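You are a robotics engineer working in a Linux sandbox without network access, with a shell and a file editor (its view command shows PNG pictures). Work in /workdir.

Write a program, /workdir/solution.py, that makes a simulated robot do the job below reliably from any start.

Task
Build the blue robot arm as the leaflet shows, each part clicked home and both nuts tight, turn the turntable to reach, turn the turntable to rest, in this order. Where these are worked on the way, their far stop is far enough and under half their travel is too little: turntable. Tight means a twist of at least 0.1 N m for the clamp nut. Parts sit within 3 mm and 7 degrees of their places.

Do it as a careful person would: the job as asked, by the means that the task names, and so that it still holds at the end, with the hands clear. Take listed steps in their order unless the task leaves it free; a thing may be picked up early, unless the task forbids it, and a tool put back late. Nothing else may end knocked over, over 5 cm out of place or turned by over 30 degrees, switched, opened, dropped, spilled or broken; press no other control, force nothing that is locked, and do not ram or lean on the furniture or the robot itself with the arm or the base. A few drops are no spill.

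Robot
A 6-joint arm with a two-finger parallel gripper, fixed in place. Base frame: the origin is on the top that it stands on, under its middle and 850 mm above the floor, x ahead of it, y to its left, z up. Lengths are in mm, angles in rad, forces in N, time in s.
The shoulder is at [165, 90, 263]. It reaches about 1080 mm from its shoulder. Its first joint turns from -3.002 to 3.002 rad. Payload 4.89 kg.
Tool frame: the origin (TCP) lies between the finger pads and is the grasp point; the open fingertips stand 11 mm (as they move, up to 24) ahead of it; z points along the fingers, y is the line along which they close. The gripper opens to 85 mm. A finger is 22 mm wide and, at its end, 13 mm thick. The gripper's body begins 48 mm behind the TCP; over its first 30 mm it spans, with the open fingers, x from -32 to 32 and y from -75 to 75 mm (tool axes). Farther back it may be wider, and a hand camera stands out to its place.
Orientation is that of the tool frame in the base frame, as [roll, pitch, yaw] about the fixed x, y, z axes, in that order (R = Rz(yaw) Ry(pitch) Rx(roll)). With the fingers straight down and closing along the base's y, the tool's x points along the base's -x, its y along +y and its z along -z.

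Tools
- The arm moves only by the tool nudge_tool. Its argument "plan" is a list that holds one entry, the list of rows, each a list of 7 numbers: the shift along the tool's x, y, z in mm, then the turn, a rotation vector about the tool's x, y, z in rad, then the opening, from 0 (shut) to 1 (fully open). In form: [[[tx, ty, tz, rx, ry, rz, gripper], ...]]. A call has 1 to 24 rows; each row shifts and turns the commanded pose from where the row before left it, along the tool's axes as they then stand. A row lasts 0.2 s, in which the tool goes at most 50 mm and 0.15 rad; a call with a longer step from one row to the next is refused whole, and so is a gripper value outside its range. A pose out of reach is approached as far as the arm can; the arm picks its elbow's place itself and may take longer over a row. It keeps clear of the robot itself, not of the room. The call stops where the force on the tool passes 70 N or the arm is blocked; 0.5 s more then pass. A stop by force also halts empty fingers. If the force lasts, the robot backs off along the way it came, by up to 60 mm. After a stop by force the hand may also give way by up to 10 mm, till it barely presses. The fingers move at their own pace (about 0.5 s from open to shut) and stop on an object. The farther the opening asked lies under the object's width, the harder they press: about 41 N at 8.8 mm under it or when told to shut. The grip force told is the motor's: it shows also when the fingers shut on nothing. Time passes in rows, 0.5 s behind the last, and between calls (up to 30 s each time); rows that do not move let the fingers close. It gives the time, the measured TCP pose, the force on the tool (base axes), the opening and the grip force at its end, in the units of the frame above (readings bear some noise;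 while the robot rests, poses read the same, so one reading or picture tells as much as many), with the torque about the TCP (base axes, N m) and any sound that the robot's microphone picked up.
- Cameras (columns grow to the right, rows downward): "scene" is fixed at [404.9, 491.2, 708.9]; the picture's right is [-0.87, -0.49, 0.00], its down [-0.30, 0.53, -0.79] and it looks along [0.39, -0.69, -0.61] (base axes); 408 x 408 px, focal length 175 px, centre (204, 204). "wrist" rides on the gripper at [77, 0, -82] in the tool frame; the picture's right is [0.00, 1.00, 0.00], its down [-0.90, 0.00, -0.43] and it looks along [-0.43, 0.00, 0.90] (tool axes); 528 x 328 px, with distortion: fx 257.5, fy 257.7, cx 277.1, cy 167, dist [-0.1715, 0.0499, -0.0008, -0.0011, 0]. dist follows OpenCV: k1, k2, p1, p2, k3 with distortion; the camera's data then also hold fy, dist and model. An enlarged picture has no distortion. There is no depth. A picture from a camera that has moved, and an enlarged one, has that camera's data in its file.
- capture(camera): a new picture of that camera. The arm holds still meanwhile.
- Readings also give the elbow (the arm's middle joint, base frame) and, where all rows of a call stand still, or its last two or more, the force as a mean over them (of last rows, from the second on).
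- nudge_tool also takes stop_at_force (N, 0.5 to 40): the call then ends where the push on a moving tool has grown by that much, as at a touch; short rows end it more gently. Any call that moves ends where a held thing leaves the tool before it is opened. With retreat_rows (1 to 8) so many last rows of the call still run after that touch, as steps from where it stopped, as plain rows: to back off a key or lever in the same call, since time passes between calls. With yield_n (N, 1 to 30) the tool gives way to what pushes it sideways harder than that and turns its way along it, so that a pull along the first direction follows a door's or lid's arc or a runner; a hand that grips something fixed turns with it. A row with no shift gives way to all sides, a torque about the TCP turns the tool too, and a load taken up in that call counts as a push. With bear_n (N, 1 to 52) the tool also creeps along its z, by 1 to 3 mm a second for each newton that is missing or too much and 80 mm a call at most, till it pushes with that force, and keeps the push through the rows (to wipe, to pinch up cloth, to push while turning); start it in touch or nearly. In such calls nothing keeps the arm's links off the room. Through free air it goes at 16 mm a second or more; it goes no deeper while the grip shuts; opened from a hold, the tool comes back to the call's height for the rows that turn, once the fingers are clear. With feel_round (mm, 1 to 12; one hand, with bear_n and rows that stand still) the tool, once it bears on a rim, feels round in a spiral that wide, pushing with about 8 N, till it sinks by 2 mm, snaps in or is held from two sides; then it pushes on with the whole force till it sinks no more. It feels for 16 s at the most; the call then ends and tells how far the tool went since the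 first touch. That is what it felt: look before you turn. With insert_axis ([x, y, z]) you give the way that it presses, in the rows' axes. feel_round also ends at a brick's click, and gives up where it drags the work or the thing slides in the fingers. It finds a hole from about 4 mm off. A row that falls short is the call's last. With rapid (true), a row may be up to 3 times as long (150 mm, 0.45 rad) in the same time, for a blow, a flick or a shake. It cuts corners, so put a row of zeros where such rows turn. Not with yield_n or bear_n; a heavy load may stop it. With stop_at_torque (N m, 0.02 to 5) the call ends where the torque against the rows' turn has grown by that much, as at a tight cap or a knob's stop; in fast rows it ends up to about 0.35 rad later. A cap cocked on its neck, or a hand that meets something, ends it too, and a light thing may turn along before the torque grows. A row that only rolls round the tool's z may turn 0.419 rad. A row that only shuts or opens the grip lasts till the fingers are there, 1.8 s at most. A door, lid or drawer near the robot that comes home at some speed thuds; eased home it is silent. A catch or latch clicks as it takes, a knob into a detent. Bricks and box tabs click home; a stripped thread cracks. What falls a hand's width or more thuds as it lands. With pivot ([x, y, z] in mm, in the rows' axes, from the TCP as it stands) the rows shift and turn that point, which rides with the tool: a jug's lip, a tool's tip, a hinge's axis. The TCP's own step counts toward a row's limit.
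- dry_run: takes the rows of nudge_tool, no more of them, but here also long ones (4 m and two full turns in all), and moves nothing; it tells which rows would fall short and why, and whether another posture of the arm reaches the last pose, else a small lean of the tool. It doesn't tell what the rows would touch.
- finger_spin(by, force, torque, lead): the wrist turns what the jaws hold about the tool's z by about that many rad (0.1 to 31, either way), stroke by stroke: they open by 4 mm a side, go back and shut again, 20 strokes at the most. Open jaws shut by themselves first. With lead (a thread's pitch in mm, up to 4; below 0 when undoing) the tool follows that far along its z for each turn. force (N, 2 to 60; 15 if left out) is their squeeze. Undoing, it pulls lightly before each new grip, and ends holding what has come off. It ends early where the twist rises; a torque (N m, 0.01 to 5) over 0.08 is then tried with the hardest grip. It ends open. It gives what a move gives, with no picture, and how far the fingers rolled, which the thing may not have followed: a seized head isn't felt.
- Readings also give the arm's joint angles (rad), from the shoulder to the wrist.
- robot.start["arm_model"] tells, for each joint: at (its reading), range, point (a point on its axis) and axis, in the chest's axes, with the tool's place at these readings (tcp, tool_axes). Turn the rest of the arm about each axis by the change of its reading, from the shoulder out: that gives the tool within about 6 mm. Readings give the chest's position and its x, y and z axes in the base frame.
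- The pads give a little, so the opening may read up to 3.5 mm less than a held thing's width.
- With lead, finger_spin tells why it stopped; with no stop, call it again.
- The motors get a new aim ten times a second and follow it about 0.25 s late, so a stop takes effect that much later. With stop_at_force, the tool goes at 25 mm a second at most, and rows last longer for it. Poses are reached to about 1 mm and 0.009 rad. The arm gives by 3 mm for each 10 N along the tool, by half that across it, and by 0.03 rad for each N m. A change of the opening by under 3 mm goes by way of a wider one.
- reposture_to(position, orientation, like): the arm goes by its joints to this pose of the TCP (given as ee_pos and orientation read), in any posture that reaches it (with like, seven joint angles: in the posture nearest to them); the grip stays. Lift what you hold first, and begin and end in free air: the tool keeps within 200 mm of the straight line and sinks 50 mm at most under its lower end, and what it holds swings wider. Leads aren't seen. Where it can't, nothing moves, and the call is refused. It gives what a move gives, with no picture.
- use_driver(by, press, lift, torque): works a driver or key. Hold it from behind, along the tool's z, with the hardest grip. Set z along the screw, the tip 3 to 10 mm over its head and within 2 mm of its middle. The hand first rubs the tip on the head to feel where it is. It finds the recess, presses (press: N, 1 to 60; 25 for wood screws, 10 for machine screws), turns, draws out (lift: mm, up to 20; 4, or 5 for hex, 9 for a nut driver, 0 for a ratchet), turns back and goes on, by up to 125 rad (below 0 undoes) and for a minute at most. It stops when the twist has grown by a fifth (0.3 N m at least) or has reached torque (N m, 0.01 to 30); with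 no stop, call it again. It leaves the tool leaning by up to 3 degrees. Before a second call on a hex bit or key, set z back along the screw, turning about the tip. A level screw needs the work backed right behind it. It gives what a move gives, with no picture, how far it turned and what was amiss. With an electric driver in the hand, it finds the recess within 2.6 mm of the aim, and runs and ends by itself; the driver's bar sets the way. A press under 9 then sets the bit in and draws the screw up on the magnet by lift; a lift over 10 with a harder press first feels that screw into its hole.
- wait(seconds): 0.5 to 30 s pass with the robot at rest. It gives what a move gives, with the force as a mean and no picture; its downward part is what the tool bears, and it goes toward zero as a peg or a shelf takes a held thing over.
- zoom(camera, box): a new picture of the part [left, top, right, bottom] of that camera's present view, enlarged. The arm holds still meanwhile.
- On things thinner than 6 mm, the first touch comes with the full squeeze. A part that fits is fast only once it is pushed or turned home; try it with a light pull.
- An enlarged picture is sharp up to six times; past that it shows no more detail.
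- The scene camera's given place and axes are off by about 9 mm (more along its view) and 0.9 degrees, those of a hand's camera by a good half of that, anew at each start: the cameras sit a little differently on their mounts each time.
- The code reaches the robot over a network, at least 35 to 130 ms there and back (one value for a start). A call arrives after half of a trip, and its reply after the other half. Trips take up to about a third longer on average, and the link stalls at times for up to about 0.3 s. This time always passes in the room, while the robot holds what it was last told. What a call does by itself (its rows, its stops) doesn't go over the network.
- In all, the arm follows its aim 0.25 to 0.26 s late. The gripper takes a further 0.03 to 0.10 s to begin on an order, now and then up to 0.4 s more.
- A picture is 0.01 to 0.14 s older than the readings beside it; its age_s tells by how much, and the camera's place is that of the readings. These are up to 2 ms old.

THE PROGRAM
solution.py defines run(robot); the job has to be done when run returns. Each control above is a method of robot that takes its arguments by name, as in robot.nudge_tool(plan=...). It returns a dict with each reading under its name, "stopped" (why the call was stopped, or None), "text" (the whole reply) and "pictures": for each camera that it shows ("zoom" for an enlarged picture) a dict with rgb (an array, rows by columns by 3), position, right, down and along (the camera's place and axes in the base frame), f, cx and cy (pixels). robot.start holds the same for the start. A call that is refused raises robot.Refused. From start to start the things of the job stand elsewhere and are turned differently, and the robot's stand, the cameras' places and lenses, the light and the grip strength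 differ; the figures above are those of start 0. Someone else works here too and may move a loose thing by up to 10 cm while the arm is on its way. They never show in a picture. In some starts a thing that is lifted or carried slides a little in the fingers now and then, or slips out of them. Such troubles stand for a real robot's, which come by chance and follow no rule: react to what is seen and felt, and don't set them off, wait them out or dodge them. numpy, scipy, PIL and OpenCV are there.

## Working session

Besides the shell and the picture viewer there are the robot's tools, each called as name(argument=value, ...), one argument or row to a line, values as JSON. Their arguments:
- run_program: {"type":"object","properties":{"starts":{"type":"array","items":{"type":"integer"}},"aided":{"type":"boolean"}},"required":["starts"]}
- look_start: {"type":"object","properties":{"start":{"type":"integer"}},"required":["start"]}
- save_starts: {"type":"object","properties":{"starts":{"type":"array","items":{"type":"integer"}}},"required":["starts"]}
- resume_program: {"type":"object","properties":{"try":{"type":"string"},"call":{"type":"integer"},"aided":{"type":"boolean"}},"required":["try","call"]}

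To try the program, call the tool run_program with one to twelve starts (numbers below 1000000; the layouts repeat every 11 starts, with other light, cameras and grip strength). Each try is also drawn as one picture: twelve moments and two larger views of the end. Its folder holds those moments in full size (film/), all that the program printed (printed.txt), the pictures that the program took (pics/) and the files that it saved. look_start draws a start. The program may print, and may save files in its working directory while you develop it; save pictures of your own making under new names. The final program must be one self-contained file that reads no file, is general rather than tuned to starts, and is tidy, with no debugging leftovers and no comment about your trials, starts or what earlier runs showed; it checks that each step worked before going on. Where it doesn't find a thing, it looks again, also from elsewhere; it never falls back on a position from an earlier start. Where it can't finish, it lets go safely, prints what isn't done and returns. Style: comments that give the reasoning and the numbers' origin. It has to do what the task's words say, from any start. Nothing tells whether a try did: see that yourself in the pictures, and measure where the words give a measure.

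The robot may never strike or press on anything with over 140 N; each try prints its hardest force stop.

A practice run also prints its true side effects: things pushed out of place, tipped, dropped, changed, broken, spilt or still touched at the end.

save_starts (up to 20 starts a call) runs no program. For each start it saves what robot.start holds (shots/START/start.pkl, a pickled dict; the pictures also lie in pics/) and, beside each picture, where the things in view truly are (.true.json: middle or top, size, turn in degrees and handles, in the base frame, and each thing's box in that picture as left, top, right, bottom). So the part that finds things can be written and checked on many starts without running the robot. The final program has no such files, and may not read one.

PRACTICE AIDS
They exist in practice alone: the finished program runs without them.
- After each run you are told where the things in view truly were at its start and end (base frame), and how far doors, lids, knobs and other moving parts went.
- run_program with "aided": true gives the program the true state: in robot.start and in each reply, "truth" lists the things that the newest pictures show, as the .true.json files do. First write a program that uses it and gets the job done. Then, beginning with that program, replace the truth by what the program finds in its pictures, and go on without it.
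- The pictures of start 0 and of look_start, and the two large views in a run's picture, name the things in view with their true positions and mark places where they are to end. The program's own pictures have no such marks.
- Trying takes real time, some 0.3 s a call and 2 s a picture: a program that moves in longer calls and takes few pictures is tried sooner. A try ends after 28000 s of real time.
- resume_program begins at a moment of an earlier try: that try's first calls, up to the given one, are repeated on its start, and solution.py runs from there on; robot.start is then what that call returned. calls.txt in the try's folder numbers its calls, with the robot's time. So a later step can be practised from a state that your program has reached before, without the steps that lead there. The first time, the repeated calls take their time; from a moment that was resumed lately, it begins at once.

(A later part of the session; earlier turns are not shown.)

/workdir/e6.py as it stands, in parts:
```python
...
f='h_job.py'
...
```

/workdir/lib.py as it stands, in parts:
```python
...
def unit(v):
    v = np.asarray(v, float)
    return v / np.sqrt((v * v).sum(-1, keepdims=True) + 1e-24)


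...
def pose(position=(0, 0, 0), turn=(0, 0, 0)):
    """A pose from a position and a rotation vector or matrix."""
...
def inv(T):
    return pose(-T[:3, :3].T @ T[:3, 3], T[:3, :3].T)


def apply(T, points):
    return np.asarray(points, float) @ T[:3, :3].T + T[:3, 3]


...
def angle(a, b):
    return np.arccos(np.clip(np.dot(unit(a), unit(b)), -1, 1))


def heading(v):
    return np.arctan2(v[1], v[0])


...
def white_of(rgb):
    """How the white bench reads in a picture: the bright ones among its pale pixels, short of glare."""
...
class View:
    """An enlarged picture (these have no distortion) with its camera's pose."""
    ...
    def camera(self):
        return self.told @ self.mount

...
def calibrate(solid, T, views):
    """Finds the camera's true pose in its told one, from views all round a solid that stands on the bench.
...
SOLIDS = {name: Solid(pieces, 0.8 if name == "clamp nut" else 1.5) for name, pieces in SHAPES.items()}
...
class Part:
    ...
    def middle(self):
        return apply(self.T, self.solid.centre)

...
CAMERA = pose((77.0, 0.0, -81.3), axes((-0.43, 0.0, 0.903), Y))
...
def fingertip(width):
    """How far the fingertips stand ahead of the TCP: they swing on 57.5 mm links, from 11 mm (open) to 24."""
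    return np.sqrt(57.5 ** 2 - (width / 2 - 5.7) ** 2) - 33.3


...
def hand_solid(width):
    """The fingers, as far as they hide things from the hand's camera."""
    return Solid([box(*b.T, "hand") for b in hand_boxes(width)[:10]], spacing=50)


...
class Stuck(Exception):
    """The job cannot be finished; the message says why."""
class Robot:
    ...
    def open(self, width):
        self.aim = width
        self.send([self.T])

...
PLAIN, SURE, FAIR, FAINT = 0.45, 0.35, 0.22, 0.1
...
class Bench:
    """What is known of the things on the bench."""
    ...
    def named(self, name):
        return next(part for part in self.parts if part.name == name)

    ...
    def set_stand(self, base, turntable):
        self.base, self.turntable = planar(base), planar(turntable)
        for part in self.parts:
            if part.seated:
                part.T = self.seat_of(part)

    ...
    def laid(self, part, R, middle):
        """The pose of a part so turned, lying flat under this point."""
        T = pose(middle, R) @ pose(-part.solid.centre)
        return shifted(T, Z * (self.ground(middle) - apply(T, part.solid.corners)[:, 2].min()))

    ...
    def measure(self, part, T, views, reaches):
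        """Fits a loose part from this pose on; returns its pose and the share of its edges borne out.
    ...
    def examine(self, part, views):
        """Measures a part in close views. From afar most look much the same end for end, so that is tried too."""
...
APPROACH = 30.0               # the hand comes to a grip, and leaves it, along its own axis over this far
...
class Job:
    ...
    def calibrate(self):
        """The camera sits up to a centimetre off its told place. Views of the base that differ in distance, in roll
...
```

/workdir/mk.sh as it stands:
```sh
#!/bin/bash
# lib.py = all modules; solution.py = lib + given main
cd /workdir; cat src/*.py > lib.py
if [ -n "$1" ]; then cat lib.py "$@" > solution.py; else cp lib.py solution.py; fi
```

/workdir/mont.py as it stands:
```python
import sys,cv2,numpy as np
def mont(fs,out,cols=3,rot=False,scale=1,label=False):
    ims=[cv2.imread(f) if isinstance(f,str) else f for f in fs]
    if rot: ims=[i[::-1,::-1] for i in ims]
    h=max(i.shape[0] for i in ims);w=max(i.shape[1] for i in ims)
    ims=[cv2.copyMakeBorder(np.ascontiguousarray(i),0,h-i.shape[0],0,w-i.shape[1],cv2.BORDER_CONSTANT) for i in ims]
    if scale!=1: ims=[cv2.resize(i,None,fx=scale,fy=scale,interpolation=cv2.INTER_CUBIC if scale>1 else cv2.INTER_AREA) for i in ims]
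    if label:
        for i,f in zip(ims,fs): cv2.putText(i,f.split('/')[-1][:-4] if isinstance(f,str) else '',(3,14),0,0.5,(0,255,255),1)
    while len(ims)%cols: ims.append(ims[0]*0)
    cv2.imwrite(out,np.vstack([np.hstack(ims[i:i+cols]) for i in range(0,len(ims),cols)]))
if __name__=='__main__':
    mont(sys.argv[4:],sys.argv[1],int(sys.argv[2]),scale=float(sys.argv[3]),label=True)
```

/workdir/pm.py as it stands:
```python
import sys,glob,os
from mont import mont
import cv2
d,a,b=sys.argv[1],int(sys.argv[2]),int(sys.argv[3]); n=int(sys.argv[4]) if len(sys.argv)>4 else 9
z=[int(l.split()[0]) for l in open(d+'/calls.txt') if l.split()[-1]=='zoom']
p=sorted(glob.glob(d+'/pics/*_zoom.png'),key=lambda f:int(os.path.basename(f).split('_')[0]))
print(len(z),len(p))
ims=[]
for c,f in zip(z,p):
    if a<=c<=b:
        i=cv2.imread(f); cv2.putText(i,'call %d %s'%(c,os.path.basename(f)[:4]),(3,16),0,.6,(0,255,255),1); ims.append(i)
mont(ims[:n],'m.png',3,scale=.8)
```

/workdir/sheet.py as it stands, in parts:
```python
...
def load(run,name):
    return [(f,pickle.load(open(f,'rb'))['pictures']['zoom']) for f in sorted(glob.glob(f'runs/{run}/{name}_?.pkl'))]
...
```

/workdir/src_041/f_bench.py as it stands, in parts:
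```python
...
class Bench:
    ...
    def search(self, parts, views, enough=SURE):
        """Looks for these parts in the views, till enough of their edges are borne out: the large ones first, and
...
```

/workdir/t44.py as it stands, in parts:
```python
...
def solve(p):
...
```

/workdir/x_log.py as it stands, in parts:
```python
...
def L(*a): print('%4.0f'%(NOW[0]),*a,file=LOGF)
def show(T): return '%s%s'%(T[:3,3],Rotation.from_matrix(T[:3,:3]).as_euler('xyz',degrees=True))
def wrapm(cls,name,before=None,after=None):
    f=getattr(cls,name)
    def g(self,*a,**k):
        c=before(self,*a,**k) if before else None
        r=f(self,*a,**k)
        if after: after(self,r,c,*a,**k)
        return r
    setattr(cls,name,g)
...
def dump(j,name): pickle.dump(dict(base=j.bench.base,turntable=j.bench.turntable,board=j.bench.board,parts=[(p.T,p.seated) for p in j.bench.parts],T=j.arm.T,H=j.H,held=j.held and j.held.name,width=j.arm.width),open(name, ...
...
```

View /workdir/m.png

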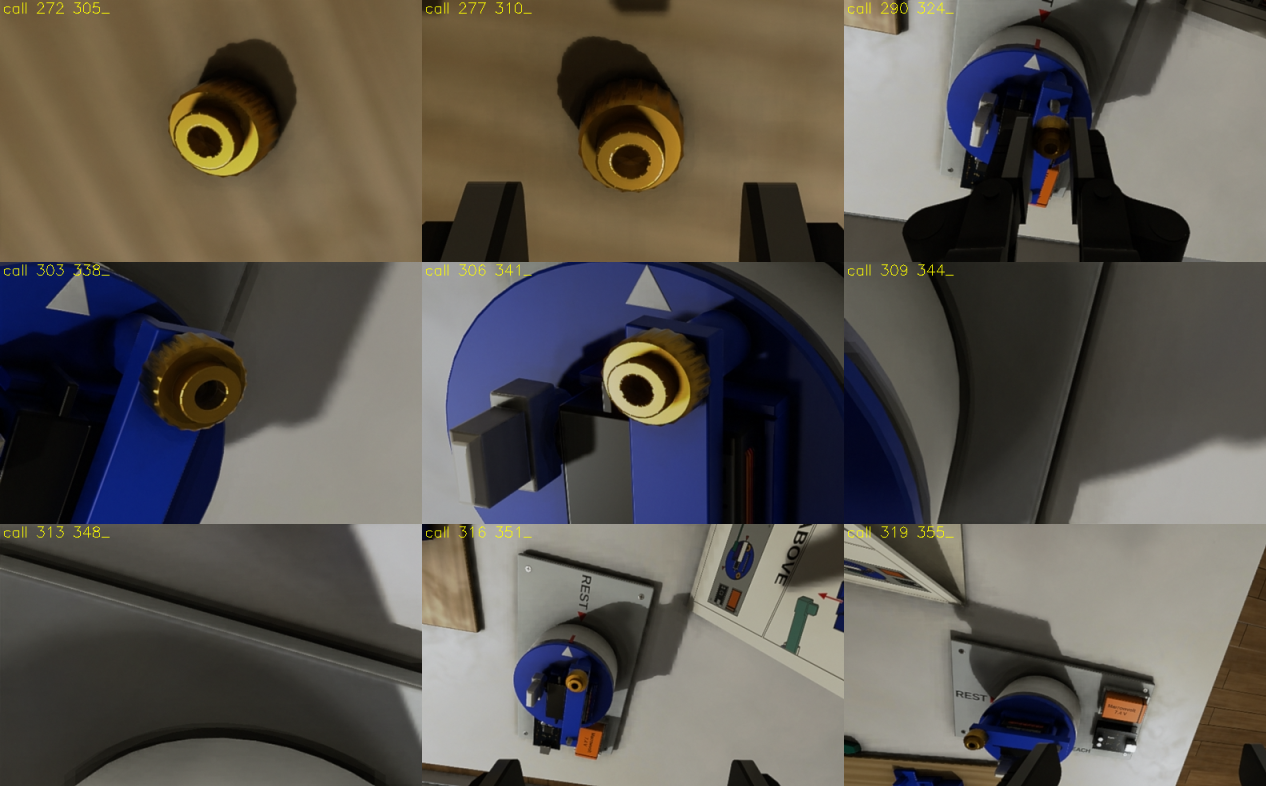

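```bash
cd /workdir && grep -n '"clamp nut":' -A3 src/d_kit.py; grep -n "def examine" -A32 src/f_bench.py; grep -n "def measure" -A18 src/f_bench.py; grep -n "def laid" -A10 src/f_bench.py; N=$(grep finger_spin runs/042_start128/calls.txt | head -1 | cut -d' ' -f1); grep finger_spin runs/042_start128/calls.txt | xargs;  sed -n "$((N-1))p" runs/042_start128/calls.txt; python3 pm.py runs/042_start128 $((N-32)) $((N+22)) 6
```

```text
97:    "clamp nut": [cylinder((0, 0), 8.35, (3.8, 12.8), "brass", radius=0.4),
98-                  cylinder((0, 0), 5.4, (0, 3.8), "brass", sides=16),
99-                  cylinder((0, 0), 2.8, (-0.05, 12.85), "hole", radius=0, sides=12)],
100-    "upper arm": socket("blue") + cradle(-11.5, 16.4, 19.9, (28.9, 32.5), (7.2, 10.2), -0.9, (101.1, 109))
224:    def examine(self, part, views):
225-        """Measures a part in close views. From afar most look much the same end for end, so that is tried too."""
226-        guesses = [part.T]
227-        if gap(part.T, self.seat_of(part))[0] < 1:        # it may stick part way in its seat, and lean by its play
228-            leans = [0 * X] + [0.1 * level(k * np.pi / 3) for k in range(6)]
229-            guesses = [raised(part.T @ pose(turn=lean), height)
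230-                       for height in range(0, part.depth, 5) for lean in leans]
231-        T, support = max((self.measure(part, guess, views, (5, 2.5, 1.5)) for guess in guesses), key=score_of)
232-        best = T, support * likelihood(T)
233-        for axis in (X, Y, Z):
234-            turn = about(part.solid.centre, np.pi * axis)
235-            if support > 0.7 * FAIR and not any(np.allclose(turn[:3, :3], S[:3, :3]) for S in part.symmetries):
236-                twin, share = self.measure(part, self.tipped(part, T @ turn), views, (4, 2, 1.5))
237-                best = max(best, (twin, 0.97 * share * likelihood(twin)), key=score_of)
238-        T, support = best
239-        if part.name == "battery pack":
240-            T = max(T, T @ about(part.solid.centre, np.pi * X),
241-                    key=lambda P: printed(P, views) + 0.01 * P[:3, 2] @ part.T[:3, 2])
242-        return T, support / likelihood(best[0])
243-
244-    def judge(self, part, guesses, views):
245-        """Fits the best few distinct guesses to all views; returns the best pose and its share of edges borne out."""
246-        tried, best = [], (None, 0.0)
247-        for T, score in sorted(guesses, key=score_of, reverse=True):
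248-            if len(tried) == 6 or (tried and score < (0.85 if best[1] > SURE else 0.65) * tried[0][0]):
249-                break
250-            if (any(np.all(np.less(gap(T, other, part.solid.centre), (12, 0.4))) for _, other in tried)
251-                    or any(np.linalg.norm(apply(T, part.solid.centre) - spot) < 15 for spot in part.not_at)):
252-                continue
253-            tried.append((score, T))
254-            tipped = self.tipped(part, T)
255-            for start in [T, tipped] if max(gap(T, tipped, part.solid.centre) / np.array([1.5, 0.04])) > 1 else [T]:
256-                P, support = self.measure(part, start, views, (6, 3, 1.5))
205:    def measure(self, part, T, views, reaches):
206-        """Fits a loose part from this pose on; returns its pose and the share of its edges borne out.
207-
208-        Height and tilt show badly from above, so they are taken from how it must lie, unless the pictures clearly
209-        tell otherwise (it may lean on another part).
210-        """
211-        blockers = self.things(but=[part])
212-        views = [view for view in views if view.inside(view.project(apply(T, part.solid.centre))[0], -10)]
213-        free, free_support = fit(part.solid, T, views, reaches, blockers, (8, 8, 4, 0.1, 0.1, 0.2), most=250)
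214-        if free_support < 0.7 * FAIR:
215-            return free, free_support
216-        lying = self.tipped(part, free)
217-        T, support = fit(part.solid, lying, views, (2, 1.5), blockers, (3, 3, 0.03, 0.002, 0.002, 0.1), most=250)
218-        if support < 0.8 * free_support:
219-            T, support = free, 0.8 * free_support
220-        if part.threaded and abs(T[2, 2]) < 0.99:         # a round part is reckoned to lie with its y axis level
221-            T = T @ pose(turn=Z * heading(T[2, :2]))
222-        return T, support
223-
170:    def laid(self, part, R, middle):
171-        """The pose of a part so turned, lying flat under this point."""
172-        T = pose(middle, R) @ pose(-part.solid.centre)
173-        return shifted(T, Z * (self.ground(middle) - apply(T, part.solid.corners)[:, 2].min()))
174-
175-    def tipped(self, part, T):
176-        """The pose that a part sinks into from here: over an edge it tilts till its weight is lowest."""
177-        skin = part.solid.skin[::2]
178-        for step in (0.15, 0.06, 0.02, 0.006):
179-            poses = [about(apply(T, part.weight_at), (a * step, b * step, 0)) @ T
180-                     for a, b in itertools.product((0, -1, 1, -2, 2), repeat=2)]
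--
188:        def laid_at(pixel, R):
189-            spot = sketch.rays_end(pixel, 15)
190-            return self.laid(part, R, sketch.rays_end(pixel, apply(self.laid(part, R, spot), part.solid.centre)[2]))
191-
192-        found = []
193-        for rest in rests:
194-            alike = sum(abs(rest[2] @ S[:3, :3] @ rest[2] - 1) < 0.01 for S in part.symmetries)
195-            count = int(2 * np.pi * part.solid.reach / 5 / alike) + 1
196-            for k in range(count):
197-                R = pose(turn=Z * 2 * np.pi * k / count / alike)[:3, :3] @ rest
198-                pixel = seed
279 477.7 s finger_spin 281 546.0 s finger_spin 283 620.5 s finger_spin 323 728.0 s finger_spin 325 806.8 s finger_spin 327 868.0 s finger_spin
278 411.1 s nudge_tool
110 110
```

View /workdir/m.png

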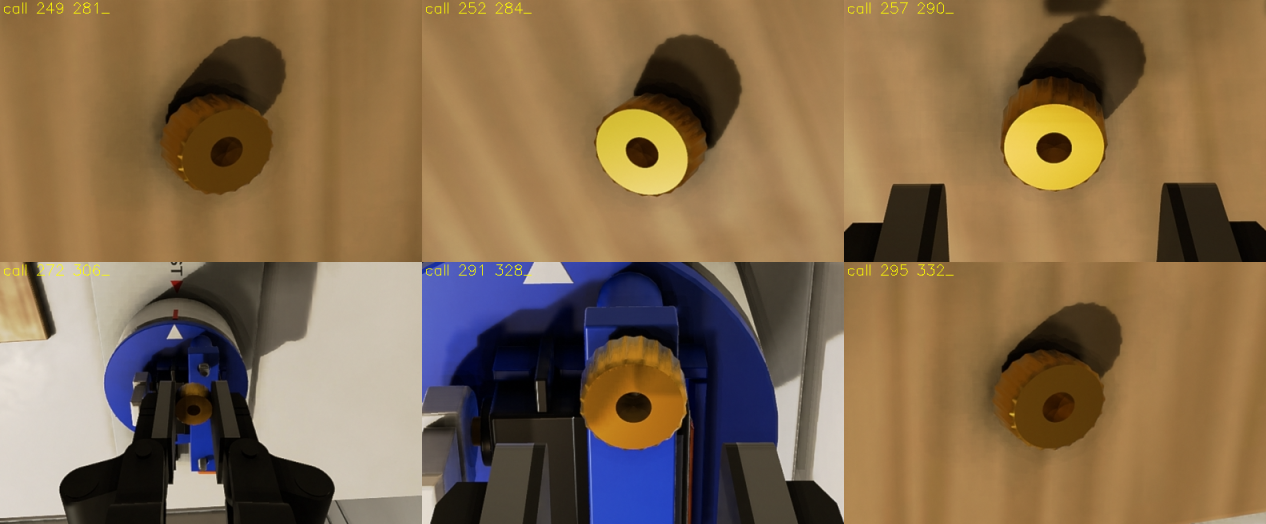

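```bash
cd /workdir && grep -n "^class Run" -A45 dv.py | cut -c1-220; grep -n "def mkview" -A8 dv.py | cut -c1-200; grep -n "def likelihood" -A8 src/*.py; cat runs/042_start139/pics/302_zoom.json | head -c 600; echo; python3 pm.py runs/042_start136 55 175 30; python3 -c "
import cv2;i=cv2.imread('/workdir/m.png');print(i.shape);cv2.imwrite('/workdir/m.png',cv2.resize(i[:1572],None,fx=.7,fy=.7,interpolation=cv2.INTER_AREA))"
```

```text
29:class Run:
30-    """views of a run, by time"""
31-    def __init__(s,r,st):
32-        s.d=glob.glob('/workdir/runs/%03d_start%d'%(r,st))[0]; s.log=open(s.d+'/log.txt').read().split('\n')
33-        l=[x for x in s.log if 'calibrated True' in x][0]; n=[float(v) for v in re.findall(r'-?\d+\.?\d*',l.split('True')[1])]
34-        s.base=pose(n[:3],np.radians(n[5])*Z); s.mount=pose(n[6:9],np.array(n[9:12])/1000)
35-        s.calls=[(int(a.split()[0]),float(a.split()[1])) for a in open(s.d+'/calls.txt') if 'zoom' in a and a.split()[0].isdigit()]
36-        s.files=sorted(glob.glob(s.d+'/pics/*_zoom.png'),key=lambda f:int(os.path.basename(f).split('_')[0]))
37-        s.white=white_of(np.array(Image.open(s.files[1]).convert('RGB')))
38-    def view(s,i,width=85):
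39-        f=s.files[i]; d=json.load(open(f[:-3]+'json')); d['rgb']=np.array(Image.open(f).convert('RGB'))
40-        v=View(d,s.mount,s.white); v.hand=hand_solid(width),v.told@inv(CAMERA); return v
41-    def before(s,t,n=2,width=85):
42-        k=[i for i,c in enumerate(s.calls) if c[1]<=t+0.6][-n:]
43-        return [s.view(i,width) for i in k]
44-    def examines(s):
45-        cur=None
46-        for l in s.log:
47-            if '==' in l: cur=l.split('==')[1].split('  ')[0].replace('ASIDE','').split(' rt')[0].strip()
48-            if ' examine ' in l:
49-                n=[float(v) for v in re.findall(r'-?\d+\.?\d*',l.split('moved')[0])]
50-                yield cur,n[0],n[1],pose(n[2:5],Rotation.from_euler('xyz',n[5:8],degrees=True).as_matrix())
51-def load_state(f):
52-    d=pickle.load(open(f,'rb')); b=Bench(); b.base,b.turntable,b.board=d['base'],d['turntable'],d['board']
53-    for p,(T,s) in zip(b.parts,d['parts']): p.T,p.seated=T,s
54-    return b,d
55-def why(b,p,twist=0):
56-    pl=Planner(b,p); gr=p.grasps; cnt=collections.Counter(); sp=pl.here
57-    bounds=gr.slant(p.T,STEEPEST)+gr.hold
58-    for s,g in zip(*np.nonzero(np.isfinite(bounds))):
59-        if gr.own_cost(g)==np.inf: continue
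60-        T=p.T@p.symmetries[s]@gr.G[g]; w=gr.width[g]; bx=swept(w,TIGHT,APPROACH); c=apply(T,box_corners(bx))
61-        if links(T) is None or links(drawn_back(T,APPROACH)) is None or links(raised(T,35)) is None: k='reach'
62-        elif (c[:,2]-b.ground(c,2)).min()<=1.2: k='ground'
63-        elif not sp.off_furniture(c): k='furn hand'
64-        elif nearest(apply(inv(T),sp.points),bx[:4])<1.5: k='fingers'
65-        elif nearest(apply(inv(T),sp.points),bx)<1.5: k='body'
66-        elif not sp.arm_fits(T): k='arm'
67-        elif sp.grip_cost(T,w,TIGHT,35)==np.inf: k='lift'
68-        else: k='ok'
69-        cnt[w,k]+=1
70-    print(dict(cnt))
11:def mkview(d,mount,white):
12-    v=View(dict(rgb=d['rgb'],f=d['f'],cx=d['centre'][0]+.5,cy=d['centre'][1]+.5,position=d['told'][:3,3],along=d['told'][:3,2],right=d['told'][:3,0]),mount,white)
13-    v.hand=hand_solid(d['width']),d['T']; v.kind=d.get('kind'); return v
14-def overlay(view,items,zoom=1):
15-    im=(255*np.clip(view.rgb[...,::-1]*.85,0,1)**.6).astype(np.uint8).copy()
16-    im=cv2.resize(im,None,fx=zoom,fy=zoom)
17-    for solid,T in items:
18-        e=Edges(solid,T,view,1,[],500)
19-        if len(e.points):
src/f_bench.py:24:def likelihood(T):
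src/f_bench.py-25-    """Few parts lie upside down, and many would look much the same if they did."""
src/f_bench.py-26-    return 1.0 if T[2, 2] > -0.7 else 0.8
src/f_bench.py-27-
src/f_bench.py-28-
src/f_bench.py-29-def printed(T, views):
src/f_bench.py-30-    """Only its print tells the battery's top from its bottom. Above 0 if the views show print on the top at this pose,
src/f_bench.py-31-    below 0 if they show that face plain, 0 if they don't show it."""
src/f_bench.py-32-    x, y = np.meshgrid(np.arange(-18, 16, 0.5), np.arange(-10, 10, 0.5))
{"position": [553.5, -86.6, 195.0], "right": [0.2635, 0.9647, 0.0017], "down": [0.8712, -0.2388, 0.4292], "along": [0.4144, -0.1115, -0.9032], "f": 1235.4, "cx": -329.9, "cy": 346.9, "age_s": 0.039}
173 173
(2620, 1266, 3)
```

View /workdir/m.png

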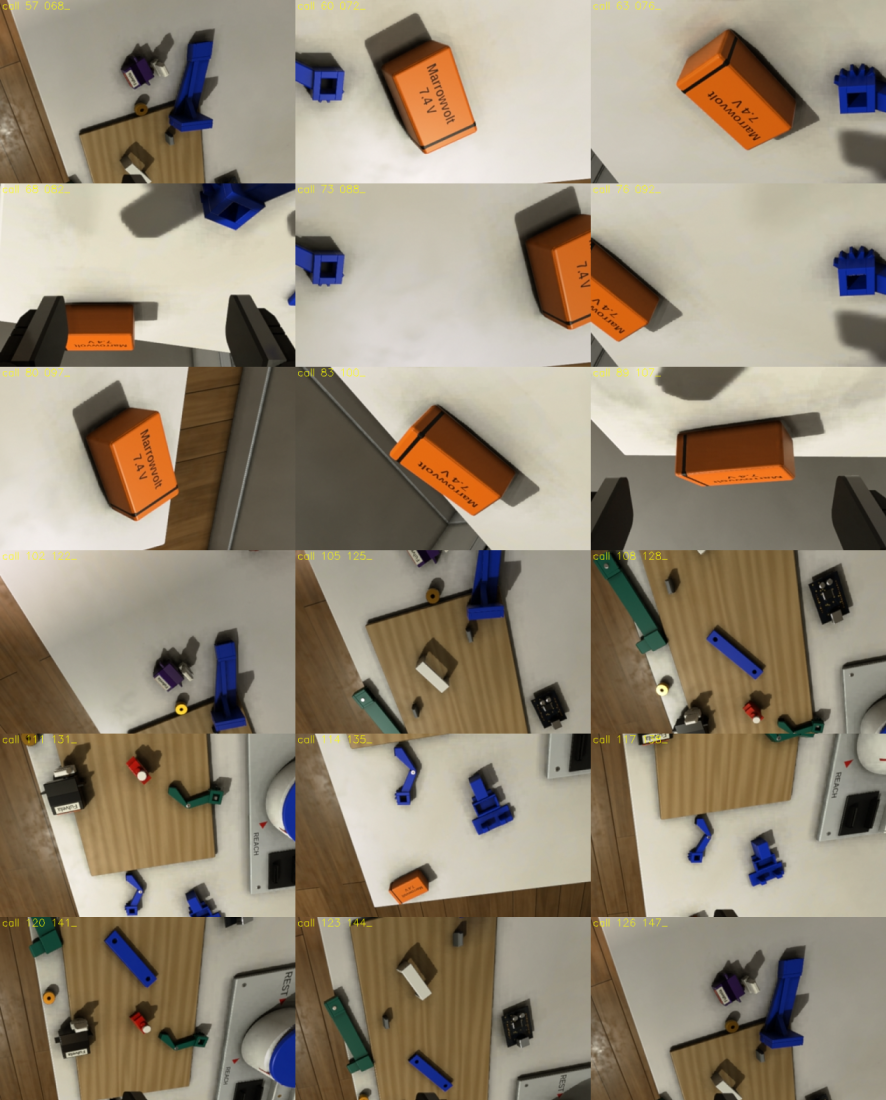

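```bash
cd /workdir && ./mk.sh && cat > t60.py <<'EOF'
from dv import *
d='/workdir/runs/042_start139'
files=sorted(glob.glob(d+'/pics/*_zoom.png'),key=lambda f:int(os.path.basename(f).split('_')[0]))
calls=[int(a.split()[0]) for a in open(d+'/calls.txt') if a.split()[-1]=='zoom']
print(calls[:14])
mount=np.eye(4); white=white_of(np.array(Image.open(files[1]).convert('RGB')))
def view(f,width=85):
    j=json.load(open(f[:-3]+'json')); j['rgb']=np.array(Image.open(f).convert('RGB'))
    v=View(j,mount,white); v.hand=hand_solid(width),v.told@inv(CAMERA); return v
k=[i for i in range(1,12) if calls[i]-calls[i-1]>2][0]
B,sup=calibrate(SOLIDS['stand'],pose((850.7,200.9,0),np.radians(-3.5)*Z),[view(f) for f in files[k:k+6]])
print(B[:3,3],sup,mount[:3,3])
pickle.dump((mount,white,B),open('m139.pkl','wb'))
b=Bench(); b.set_stand(B,B); b.board=pose((610,5,0))
nut=b.named('left clamp nut')
for pair in ((267,270),(302,305)):
    vs=[view(d+'/pics/%d_zoom.png'%n) for n in pair]
    # where the two sight lines meet
    A=np.zeros((3,3));c=np.zeros(3)
    for v in vs:
        r=unit(v.camera[:3,:3]@np.r_[(np.array([264,164])-v.centre)/v.f,1]); M=np.eye(3)-np.outer(r,r); A+=M; c+=M@v.camera[:3,3]
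    p=np.linalg.solve(A,c); print('at',p)
    for name,R in (('up',np.eye(3)),('down',pose(turn=np.pi*X)[:3,:3])):
        T,s=b.measure(nut,b.laid(nut,R,p),vs,(5,2.5,1.5)); print(' ',name,'%.2f'%s,apply(T,nut.solid.centre),T[2,2])
        nut.T=b.laid(nut,R,p); T,s=b.examine(nut,vs); print('   examine from it: %.2f'%s,T[2,2])
print(FAIR,SURE,PLAIN)
EOF
timeout 300 python3 t60.py
cat > x_short.py <<'EOF'


# ======== dev: ends early
NS=[0]
def b_handle(s,p,straight=True):
    NS[0]+=1
    if NS[0]>6 or p.name=='shoulder servo': raise Stuck('enough')
wrapm(Job,'handle',before=b_handle)
def a_ask2(s,r,c,name,**k):
    t=r.get('truth')
    if t:
        if isinstance(t,dict): t=[x for v in t.values() for x in (v if isinstance(v,list) else []) if isinstance(x,dict)]
        for x in t:
            if x.get('name') in('battery pack',) and x['centre'][0]>400:
                v=(tuple(x['centre']),x['yaw'],x['tilt'])
                if TR.get(x['name'])!=v: L('  TRUTH',x['name'],v,'tool',show(s.T)); TR[x['name']]=v
TR={}
wrapm(Robot,'ask',after=a_ask2)
wrapm(Robot,'open',after=lambda s,r,c,w:L('  open',w,'->',s.width,show(s.T),s.force))
EOF
./mk.sh x_log.py x_short.py
```

```text
[4, 6, 8, 11, 14, 17, 20, 24, 27, 30, 33, 36, 39, 42]
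[851.26 201.26   0.  ] [np.float64(0.5905706776736515), np.float64(0.5501311471235165), np.float64(0.5641029936861348), np.float64(0.5479976435161625), np.float64(0.6461032094648309), np.float64(0.6364466364826747)] [ 3.71 -1.68  0.79]
at [293.38  18.51   4.78]
  up 0.48 [294.47  18.33   2.48] 0.9997823908459705
   examine from it: 0.48 0.9997823908459705
  down 0.60 [294.42  18.29   6.46] -0.9999957111900255
   examine from it: 0.60 -0.9999957111900255
at [629.28 -13.6   18.48]
  up 0.43 [630.4  -14.2   10.69] 0.999775745101161
   examine from it: 0.43 0.999775745101161
  down 0.54 [630.45 -14.27  14.47] -0.999993553181644
   examine from it: 0.54 -0.999993553181644
0.22 0.35 0.45
```

run_program(
  starts=[135,136],
  aided=true,
)

```text
start 135: the program ran to its end; ended at 417 s after 262 calls; force stops 0; side effects: none; picture: runs/043_start135/film.png
truly, at the start (base frame, mm): robot arm base middle [771.0, -481.0, 31.0], turned -45.0 degrees; clamp bar middle [552.0, -410.0, 11.0], turned 29.0 degrees; control board middle [595.0, -583.0, 18.0], turned 61.0 degrees; battery pack middle [567.0, -658.0, 19.0], turned 131.0 degrees; shoulder servo middle [476.0, -607.0, 25.0], turned 137.0 degrees; clamp nut middle [533.0, -507.0, 15.0], turned 121.0 degrees; upper arm middle [352.0, -327.0, 25.0], turned -2.0 degrees; elbow servo middle [490.0, -346.0, 24.0], turned 173.0 degrees; servo clip middle [494.0, -472.0, 21.0], turned 35.0 degrees; forearm middle [372.0, -434.0, 28.0], turned 62.0 degrees; claw plate middle [835.0, -706.0, 11.0], turned 170.0 degrees; claw servo middle [614.0, -436.0, 15.0], turned -63.0 degrees; claw finger middle [735.0, -653.0, 6.0], turned -55.0 degrees; claw finger middle [664.0, -537.0, 14.0], turned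 177.0 degrees; turntable middle [762.0, -467.0, 68.0], turned to 0.0 degrees (shut 0.0, open 120.0); small capacitor middle [727.0, 88.0, 261.0], turned -45.0 degrees
truly, at the end (base frame, mm): robot arm base middle [771.0, -481.0, 31.0], turned -45.0 degrees; clamp bar middle [552.0, -410.0, 11.0], turned 29.0 degrees; control board middle [595.0, -583.0, 18.0], turned 61.0 degrees; battery pack middle [852.0, -516.0, 21.0], turned -45.0 degrees; shoulder servo middle [476.0, -607.0, 25.0], turned 137.0 degrees; clamp nut middle [533.0, -507.0, 15.0], turned 121.0 degrees; clamp nut middle [285.0, -224.0, 7.0], turned -34.0 degrees; upper arm middle [352.0, -327.0, 25.0], turned -2.0 degrees; elbow servo middle [490.0, -346.0, 24.0], turned 173.0 degrees; servo clip middle [494.0, -472.0, 21.0], turned 35.0 degrees; forearm middle [372.0, -434.0, 28.0], turned 62.0 degrees; claw plate middle [835.0, -706.0, 11.0], turned 170.0 degrees; claw servo middle [614.0, -436.0, 15.0], turned -63.0 degrees; claw finger middle [735.0, -653.0, 6.0], turned -55.0 degrees; claw finger middle [664.0, -537.0, 14.0], turned 177.0 degrees; turntable middle [762.0, -467.0, 68.0], turned to 0.0 degrees (shut 0.0, open 120.0)
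truly, parts that move: turntable turns from 0 (shut) to 120 (open) degrees: 0 at the start, 0 to 0 on the way, 0 at the end; boards drawer slides from 0 (shut) to 118 (open) mm: 0 at the start, 0 to 0 on the way, 0 at the end; sweep button slides from 0 (shut) to 3 (open) mm: -0 at the start, -0 to -0 on the way, -0 at the end
control board: no grip on it was found
control board: no grip on it was found
control board: no grip on it was found
control board: no grip on it was found
control board: no grip on it was found
Giving up enough
Not done: the control board is not in; the shoulder servo is not in; the clamp bar is not in; the left clamp nut is not in; the right clamp nut is not in; the upper arm is not in; the elbow servo is not in; the servo clip is not in; the forearm is not in; the claw plate is not in; the claw servo is not in; the green claw finger is not in; the blue claw finger is not in; the turntable was not turned to REACH; the turntable was not turned back to REST.

start 136: the program ran to its end; ended at 272 s after 167 calls; force stops 0; side effects: none; picture: runs/043_start136/film.png
truly, at the start (base frame, mm): robot arm base middle [885.0, 205.0, 31.0], turned 0.0 degrees; clamp bar middle [719.0, 1.0, 12.0], turned -143.0 degrees; control board middle [674.0, 128.0, 10.0], turned 13.0 degrees; battery pack middle [1052.0, -49.0, 11.0], turned -68.0 degrees; shoulder servo middle [811.0, -84.0, 27.0], turned -88.0 degrees; clamp nut middle [474.0, 12.0, 7.0], turned 162.0 degrees; upper arm middle [459.0, 78.0, 23.0], turned 79.0 degrees; elbow servo middle [418.0, 21.0, 18.0], turned -163.0 degrees; servo clip middle [568.0, -16.0, 21.0], turned -152.0 degrees; forearm middle [632.0, -118.0, 7.0], turned -165.0 degrees;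 claw plate middle [1022.0, 65.0, 11.0], turned -161.0 degrees; claw servo middle [803.0, 9.0, 23.0], turned 121.0 degrees; claw finger middle [848.0, 71.0, 14.0], turned 73.0 degrees; turntable middle [869.0, 208.0, 68.0], turned to 0.0 degrees (shut 0.0, open 120.0)
truly, at the end (base frame, mm): robot arm base middle [885.0, 205.0, 31.0], turned 0.0 degrees; clamp bar middle [719.0, 1.0, 12.0], turned -143.0 degrees; control board middle [968.0, 183.0, 26.0], turned 0.0 degrees; battery pack middle [967.0, 237.0, 21.0], turned -1.0 degrees; shoulder servo middle [811.0, -84.0, 27.0], turned -88.0 degrees; clamp nut middle [474.0, 12.0, 7.0], turned 162.0 degrees; clamp nut middle [748.0, -110.0, 7.0], turned -57.0 degrees; upper arm middle [459.0, 78.0, 23.0], turned 79.0 degrees; elbow servo middle [418.0, 21.0, 18.0], turned -163.0 degrees; servo clip middle [568.0, -16.0, 21.0], turned -152.0 degrees; forearm middle [632.0, -118.0, 7.0], turned -165.0 degrees; claw plate middle [1022.0, 65.0, 11.0], turned -161.0 degrees; claw servo middle [803.0, 9.0, 23.0], turned 122.0 degrees; claw finger middle [974.0, -27.0, 6.0], turned -7.0 degrees; claw finger middle [848.0, 71.0, 14.0], turned 74.0 degrees; turntable middle [869.0, 208.0, 68.0], turned to 0.0 degrees (shut 0.0, open 120.0)
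truly, parts that move: turntable turns from 0 (shut) to 120 (open) degrees: 0 at the start, 0 to 0 on the way, 0 at the end; proto drawer slides from 0 (shut) to 118 (open) mm: 0 at the start, 0 to 0 on the way, 0 at the end; fifth-lowest-row far-right drawer slides from 0 (shut) to 118 (open) mm: 4 at the start, 4 to 4 on the way, 4 at the end; servo angle dial turns from -90 (shut) to 90 (open) degrees: -0 at the start, -0 to -0 on the way, -0 at the end
Giving up enough
Not done: the shoulder servo is not in; the clamp bar is not in; the left clamp nut is not in; the right clamp nut is not in; the upper arm is not in; the elbow servo is not in; the servo clip is not in; the forearm is not in; the claw plate is not in; the claw servo is not in; the green claw finger is not in; the blue claw finger is not in; the turntable was not turned to REACH; the turntable was not turned back to REST.
```

```bash
cd /workdir && ./mk.sh; awk '/== control/{f=1} f' runs/043_start135/log.txt | cut -c1-200 | head -22; grep -E "take|holds|open 0" runs/043_start136/log.txt | head -4 | cut -c1-200; grep -n "def ground" -A10 src/f_bench.py; grep -n "STEEPEST\|^TIGHT\|^ROOM\|^APPROACH" src/*.py | head; cat > t61.py <<'EOF'
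from dv import *
d='/workdir/runs/042_start136'
files=sorted(glob.glob(d+'/pics/*_zoom.png'),key=lambda f:int(os.path.basename(f).split('_')[0]))
calls=[int(a.split()[0]) for a in open(d+'/calls.txt') if a.split()[-1]=='zoom']
mount=np.eye(4); white=white_of(np.array(Image.open(files[1]).convert('RGB')))
def view(f,width=85):
    j=json.load(open(f[:-3]+'json')); j['rgb']=np.array(Image.open(f).convert('RGB'))
    v=View(j,mount,white); v.hand=hand_solid(width),v.told@inv(CAMERA); return v
k=[i for i in range(1,12) if calls[i]-calls[i-1]>2][0]
B,sup=calibrate(SOLIDS['stand'],pose((869.4,205,0)),[view(f) for f in files[k:k+6]])
b=Bench(); b.set_stand(B,B); b.board=pose((710,5,0)); p=b.named('battery pack')
p.T=b.laid(p,pose(turn=np.radians(-68)*Z)[:3,:3],np.array([1120,-85,0.]))
idx=[i for i in range(2,len(calls)) if calls[i]>=86 and (calls[i+1] if i+1<len(calls) else 0)-calls[i]>9]
for i in idx[:7]:
    vs=[view(f) for f in files[i-2:i]]; p.T=None
    b.search([p],vs)
    if p.T is None: print(calls[i],'none'); continue
    p.T,s=b.examine(p,vs); H=view(files[i]).hand[1]
    print(calls[i],'%.2f'%s,p.middle.round(1),'yaw %.1f'%np.degrees(heading(p.T[:3,0])),'tool in part: z',(inv(p.T)@H)[:3,2].round(2),'y',(inv(p.T)@H)[:3,1].round(2),'tip',apply(inv(p.T)@H,Z*(APPROACH+fingertip(52))).round(1),'lean %.0f'%np.degrees(angle(H[:3,2],-Z)), 'calls',calls[i+1]-calls[i])
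EOF
timeout 400 python3 t61.py
```

```text
 155 == control board  rt 217 cpu 134
 159   open 85.0 -> 85.3 [ 762.6 -616.4  128.6][-174.     5.9  136.8] [ 0.2  0.3 -0.4]
 164   examine 0.31 [ 811.5 -554.7   21.8][178.8   2.2 135. ] moved 7.1 3.13 ['o5', 'o6']
 164   search 2 {'control b': 0.27}
 164   shove None
 164   shove None
 164   SETBACK no grip on it was found
 206   search 9 {}
 206 == control board  rt 264 cpu 153
 219   examine 0.28 [ 812.7 -554.6   19.6][-178.6    3.4  134.4] moved 3.8 0.07 ['o7', 'o8']
 219   search 2 {'control b': 0.27}
 219   shove None
 219   shove None
 219   SETBACK no grip on it was found
 257   search 9 {}
 257 == control board  rt 306 cpu 170
 270   examine 0.31 [ 812.8 -554.6   19. ][-178.7    3.9  134.2] moved 4.9 0.08 ['o9', 'o10']
 270   search 2 {'control b': 0.27}
 270   shove None
 270   shove None
 270   SETBACK no grip on it was found
 308   search 9 {}
 118   take w51.7+12 tip[ 0. -0. 11.] dir[ 0.   0.5 -0.9] lean 30 roll -0.6 cost 7.7 PARK 
 151   open 0 -> 51.8 [1042.   -52.9   28.7][-179.    31.  -157.4] [ 0.  -0.8  0.2]
 153   holds w51.8 29N [-0.7  0.   0.4][0.  0.4 0. ]
 179   take w29.7+12 tip[ 4.  0. 15.] dir[ 0.3  0.  -1. ] lean 15 roll 0.9 cost 1.1 seat 
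131:    def ground(self, points, spare=0.0):
132-        """The height of what a loose part would lie on at these points, with the raised areas widened by spare."""
133-        x, y, _ = np.moveaxis(apply(inv(self.base), points), -1, 0)
134-        on_plate = (abs(x - 16) < 115.6 + spare) & (abs(y) < 65.8 + spare)
135-        height = np.where(np.hypot(x, y) < 47.7 + spare, DECK, PLATE * on_plate)
136-        if self.board is not None:
137-            over = np.all(abs(apply(inv(self.board), points)[..., :2]) < np.add(BOARD[:2], spare), -1)
138-            height = np.maximum(height, BOARD[2] * over)
139-        return height
140-
141-    def spot_board(self, views):
src/g_plan.py:4:ROOM, TIGHT = 12.0, 7.0       # how much wider than a part the fingers open; the lesser where things are close
src/g_plan.py:5:APPROACH = 30.0               # the hand comes to a grip, and leaves it, along its own axis over this far
src/g_plan.py:9:STEEPEST = 1.15               # the most that the hand leans at a part on the bench: then its body is about to touch
src/g_plan.py:336:        return (self.slant(R, STEEPEST) + lowness).min(0)
src/g_plan.py:342:        return self.slant(R, STEEPEST) + np.where(drop < 12, drop / 2, np.inf)
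src/g_plan.py:420:        bounds = grasps.slant(self.part.T, STEEPEST) + grasps.hold
src/h_job.py:4:TIGHT_TWIST = 0.11            # N m; a nut is tight from 0.1 on
89 0.42 [1130.1  -53.2   11. ] yaw -67.7 tool in part: z [ 0.25  0.66 -0.71] y [-0.94  0.35 -0.  ] tip [ 0.5 -7.2  9.8] lean 45 calls 13
139 0.43 [1131.6  -54.5   10.9] yaw -68.9 tool in part: z [ 0.24  0.67 -0.7 ] y [-0.94  0.34  0.  ] tip [ 1.7 -5.6  8.7] lean 46 calls 15
191 0.49 [1132.9  -56.7   11. ] yaw -69.7 tool in part: z [ 0.24  0.66 -0.71] y [-0.94  0.34  0.  ] tip [ 1.6 -9.3 12.3] lean 45 calls 15
243 0.44 [1134.   -58.9   11. ] yaw -70.7 tool in part: z [ 0.25  0.67 -0.7 ] y [-0.94  0.34 -0.  ] tip [ 0.1 -7.7 11.7] lean 46 calls 13
293 0.47 [1135.1  -61.    11. ] yaw -71.3 tool in part: z [ 0.24  0.67 -0.7 ] y [-0.94  0.34  0.  ] tip [ -0.8 -10.6  13.5] lean 45 calls 13
343 0.44 [1136.7  -63.4   11. ] yaw -71.9 tool in part: z [ 0.24  0.67 -0.71] y [-0.94  0.34  0.01] tip [ -0.1 -12.7   9.5] lean 45 calls 14
```

```bash
cd /workdir && sed -n 244,307p src/f_bench.py; grep -n "def built" -A12 src/f_bench.py; grep -n "def things" -A12 src/f_bench.py; grep -n "def first_step" -A34 src/g_plan.py; grep -E "search|== " runs/043_start135/log.txt | head -3 | cut -c1-330
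```

```text
    def judge(self, part, guesses, views):
        """Fits the best few distinct guesses to all views; returns the best pose and its share of edges borne out."""
        tried, best = [], (None, 0.0)
        for T, score in sorted(guesses, key=score_of, reverse=True):
            if len(tried) == 6 or (tried and score < (0.85 if best[1] > SURE else 0.65) * tried[0][0]):
                break
            if (any(np.all(np.less(gap(T, other, part.solid.centre), (12, 0.4))) for _, other in tried)
                    or any(np.linalg.norm(apply(T, part.solid.centre) - spot) < 15 for spot in part.not_at)):
                continue
            tried.append((score, T))
            tipped = self.tipped(part, T)
            for start in [T, tipped] if max(gap(T, tipped, part.solid.centre) / np.array([1.5, 0.04])) > 1 else [T]:
                P, support = self.measure(part, start, views, (6, 3, 1.5))
                support *= likelihood(P)
                points = apply(P, part.solid.skin[::5])
                if support > best[1] and self.on_top(points.mean(0)) and not self.taken(points, part):
                    best = P, support
        return best

    def on_top(self, point):
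        """Whether a point is over the free bench: the lines of the floor and of the leaflet may look like a part."""
        x, y, _ = apply(inv(self.board), point)
        return x < RIGHT + 10 and FRONT - 10 < y < BACK - 10

    def taken(self, points, part):
        """Whether a good share of these points lies inside other things."""
        inside = points[:, 2] < self.ground(points) - 3
        for other in self.parts:
            if other.T is not None and other is not part and np.linalg.norm(other.middle - points.mean(0)) < 140:
                inside |= other.solid.distance(apply(inv(other.T), points)) < 0.5
        return inside.mean() > 0.12

    def seeds(self, part, sketches):
        """(sketch, seed) pairs on patches of the part's colour; for each spot, that nearest to a picture's middle."""
        area = np.prod(np.sort(part.solid.high - part.solid.low)[1:]) * 0.6
        found = [(sketch, seed) for sketch in sketches for seed in sketch.blobs(part.colour, area)]
        others = [other for other in self.parts if other.T is not None and other is not part]
        kept, spots = [], []
        for sketch, seed in sorted(found, key=lambda entry: np.linalg.norm(entry[1] - entry[0].middle)):
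            spot = sketch.rays_end(seed, 15)
            if (all(np.linalg.norm(spot - other) > 14 for other in spots)
                    and all(other.solid.distance(apply(inv(other.T), [spot]))[0] > 4 for other in others)):
                kept.append((sketch, seed))
                spots.append(spot)
        return kept

    def search(self, parts, views, enough=SURE):
        """Looks for these parts in the views, till enough of their edges are borne out: the large ones first, and
        first as they usually lie and by their colour."""
        sketches = [Sketch(view, 1.0) for view in views]
        best = {part: 0.0 for part in parts}
        for usual, by_colour in ((True, True), (True, False), (False, True), (False, False)):
            for part in sorted(parts, key=lambda part: -part.solid.reach):
                if best[part] >= enough or (by_colour and part.colour == "white"):
                    continue
                rests = [R for k, R in enumerate(part.rests) if usual == (k == 0 or R[2, 2] > 0.95)]
                seeds = self.seeds(part, sketches) if by_colour else [(sketch, None) for sketch in sketches]
                guesses = [guess for sketch, seed in seeds for guess in self.guesses(part, sketch, seed, rests)]
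                T, support = self.judge(part, guesses, views)
                if support > max(best[part] * 1.1, FAIR):
                    part.T, best[part] = T, support
        return best


66:    def built(self):
67-        """The base and the turntable, each with all that sits on it, as two solids."""
68-        groups = [list(SHAPES["base"]), list(SHAPES["turntable"])]
69-        for part in self.parts:
70-            if part.seated:
71-                on_table = part.carrier != "base"
72-                T = inv(self.turntable if on_table else self.base) @ self.seat_of(part)
73-                groups[on_table] += [piece.moved(T) for piece in part.solid.pieces]
74-        return [Solid(pieces) for pieces in groups]
75-
76-    def set_stand(self, base, turntable):
77-        self.base, self.turntable = planar(base), planar(turntable)
78-        for part in self.parts:
52:    def things(self, but=()):
53-        """(solid, pose) of all that has been found, but for these parts."""
54-        fixed = [(SOLIDS["base"], self.base), (SOLIDS["turntable"], self.turntable),
55-                 (SOLIDS["parts board"], self.board), (TESTER, self.board)]
56-        loose = [(part.solid, part.T) for part in self.parts if part not in but]
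57-        return [(solid, T) for solid, T in fixed + loose if T is not None]
58-
59-    def seat_of(self, part):
60-        carrier = {"base": self.base, "turntable": self.turntable}.get(part.carrier)
61-        return (self.seat_of(self.named(part.carrier)) if carrier is None else carrier) @ part.seat
62-
63-    def loose(self):
64-        return [part for part in self.parts if not part.seated]
414:    def first_step(self, straight=True, twist=0.0):
415-        """The best way to begin, or None; unless straight is allowed it is one that puts the part down again.
416-
417-        With a twist the fingers come that much askew, so that they turn the part where it lies as they shut.
418-        """
419-        grasps = self.grasps
420-        bounds = grasps.slant(self.part.T, STEEPEST) + grasps.hold
421-
422-        @functools.lru_cache(None)
423-        def taking(s, g):
424-            if grasps.own_cost(g) == np.inf:
425-                return None, None, np.inf
426-            T = self.part.T @ self.part.symmetries[s]
427-            T, room, cost = self.twisting(T, g, twist) if twist else (T, *self.at_rest(self.here, T, g))
428-            balks = sum(abs(line @ (T @ grasps.G[g])[:3, 1]) > 0.8 for line in self.part.balked)
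429-            return T, room, cost + grasps.own_cost(g) + 4 * balks
430-
431-        best, cost = None, np.inf
432-        if straight:
433-            best, cost = cheapest(bounds + self.seat_bound, lambda s, g: taking(s, g)[2] if taking(s, g)[2] == np.inf
434-                                  else taking(s, g)[2] + self.at_seat(g)[1])
435-        if cost > AGAIN + 2:
436-            other, longer = cheapest(bounds + self.by_parking(self.onward[0]), lambda s, g: taking(s, g)[2])
437-            if longer < cost:
438-                best, cost, straight = other, longer, False
439-        return best and Step(best[1], *taking(*best)[:2], straight, twist, cost)
440-
441-    def twisting(self, T, g, twist):
442-        """For a grasp that comes askew: the pose into which it turns the part, how wide it opens, and the cost."""
443-        G, width, skin = self.grasps.G[g], self.grasps.width[g], self.part.solid.skin[::3]
444-        turned = about(apply(T @ G, Z * (fingertip(width) - 4)), twist * Z) @ T
445-        room = round(ROOM + 24 * np.tan(abs(twist)) + width * (1 / np.cos(twist) - 1))
446-        cost = self.here.grip_cost(turned @ G, width, room, 10) if width + room < FULL else np.inf
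447-        if cost < np.inf:
448-            points = apply(turned, skin)
  71   search 9 {'battery p': 0.4, 'control b': 0.27, 'shoulder ': 0.46, 'clamp bar': 0.61, 'left clam': 0.64, 'right cla': 0.61, 'upper arm': 0.56, 'elbow ser': 0.45, 'servo cli': 0.65, 'forearm': 0.32, 'claw plat': 0.62, 'claw serv': 0.6, 'green cla': 0.37, 'blue claw': 0.55}
  71 == battery pack  rt 167 cpu 125
 155 == control board  rt 217 cpu 134
```

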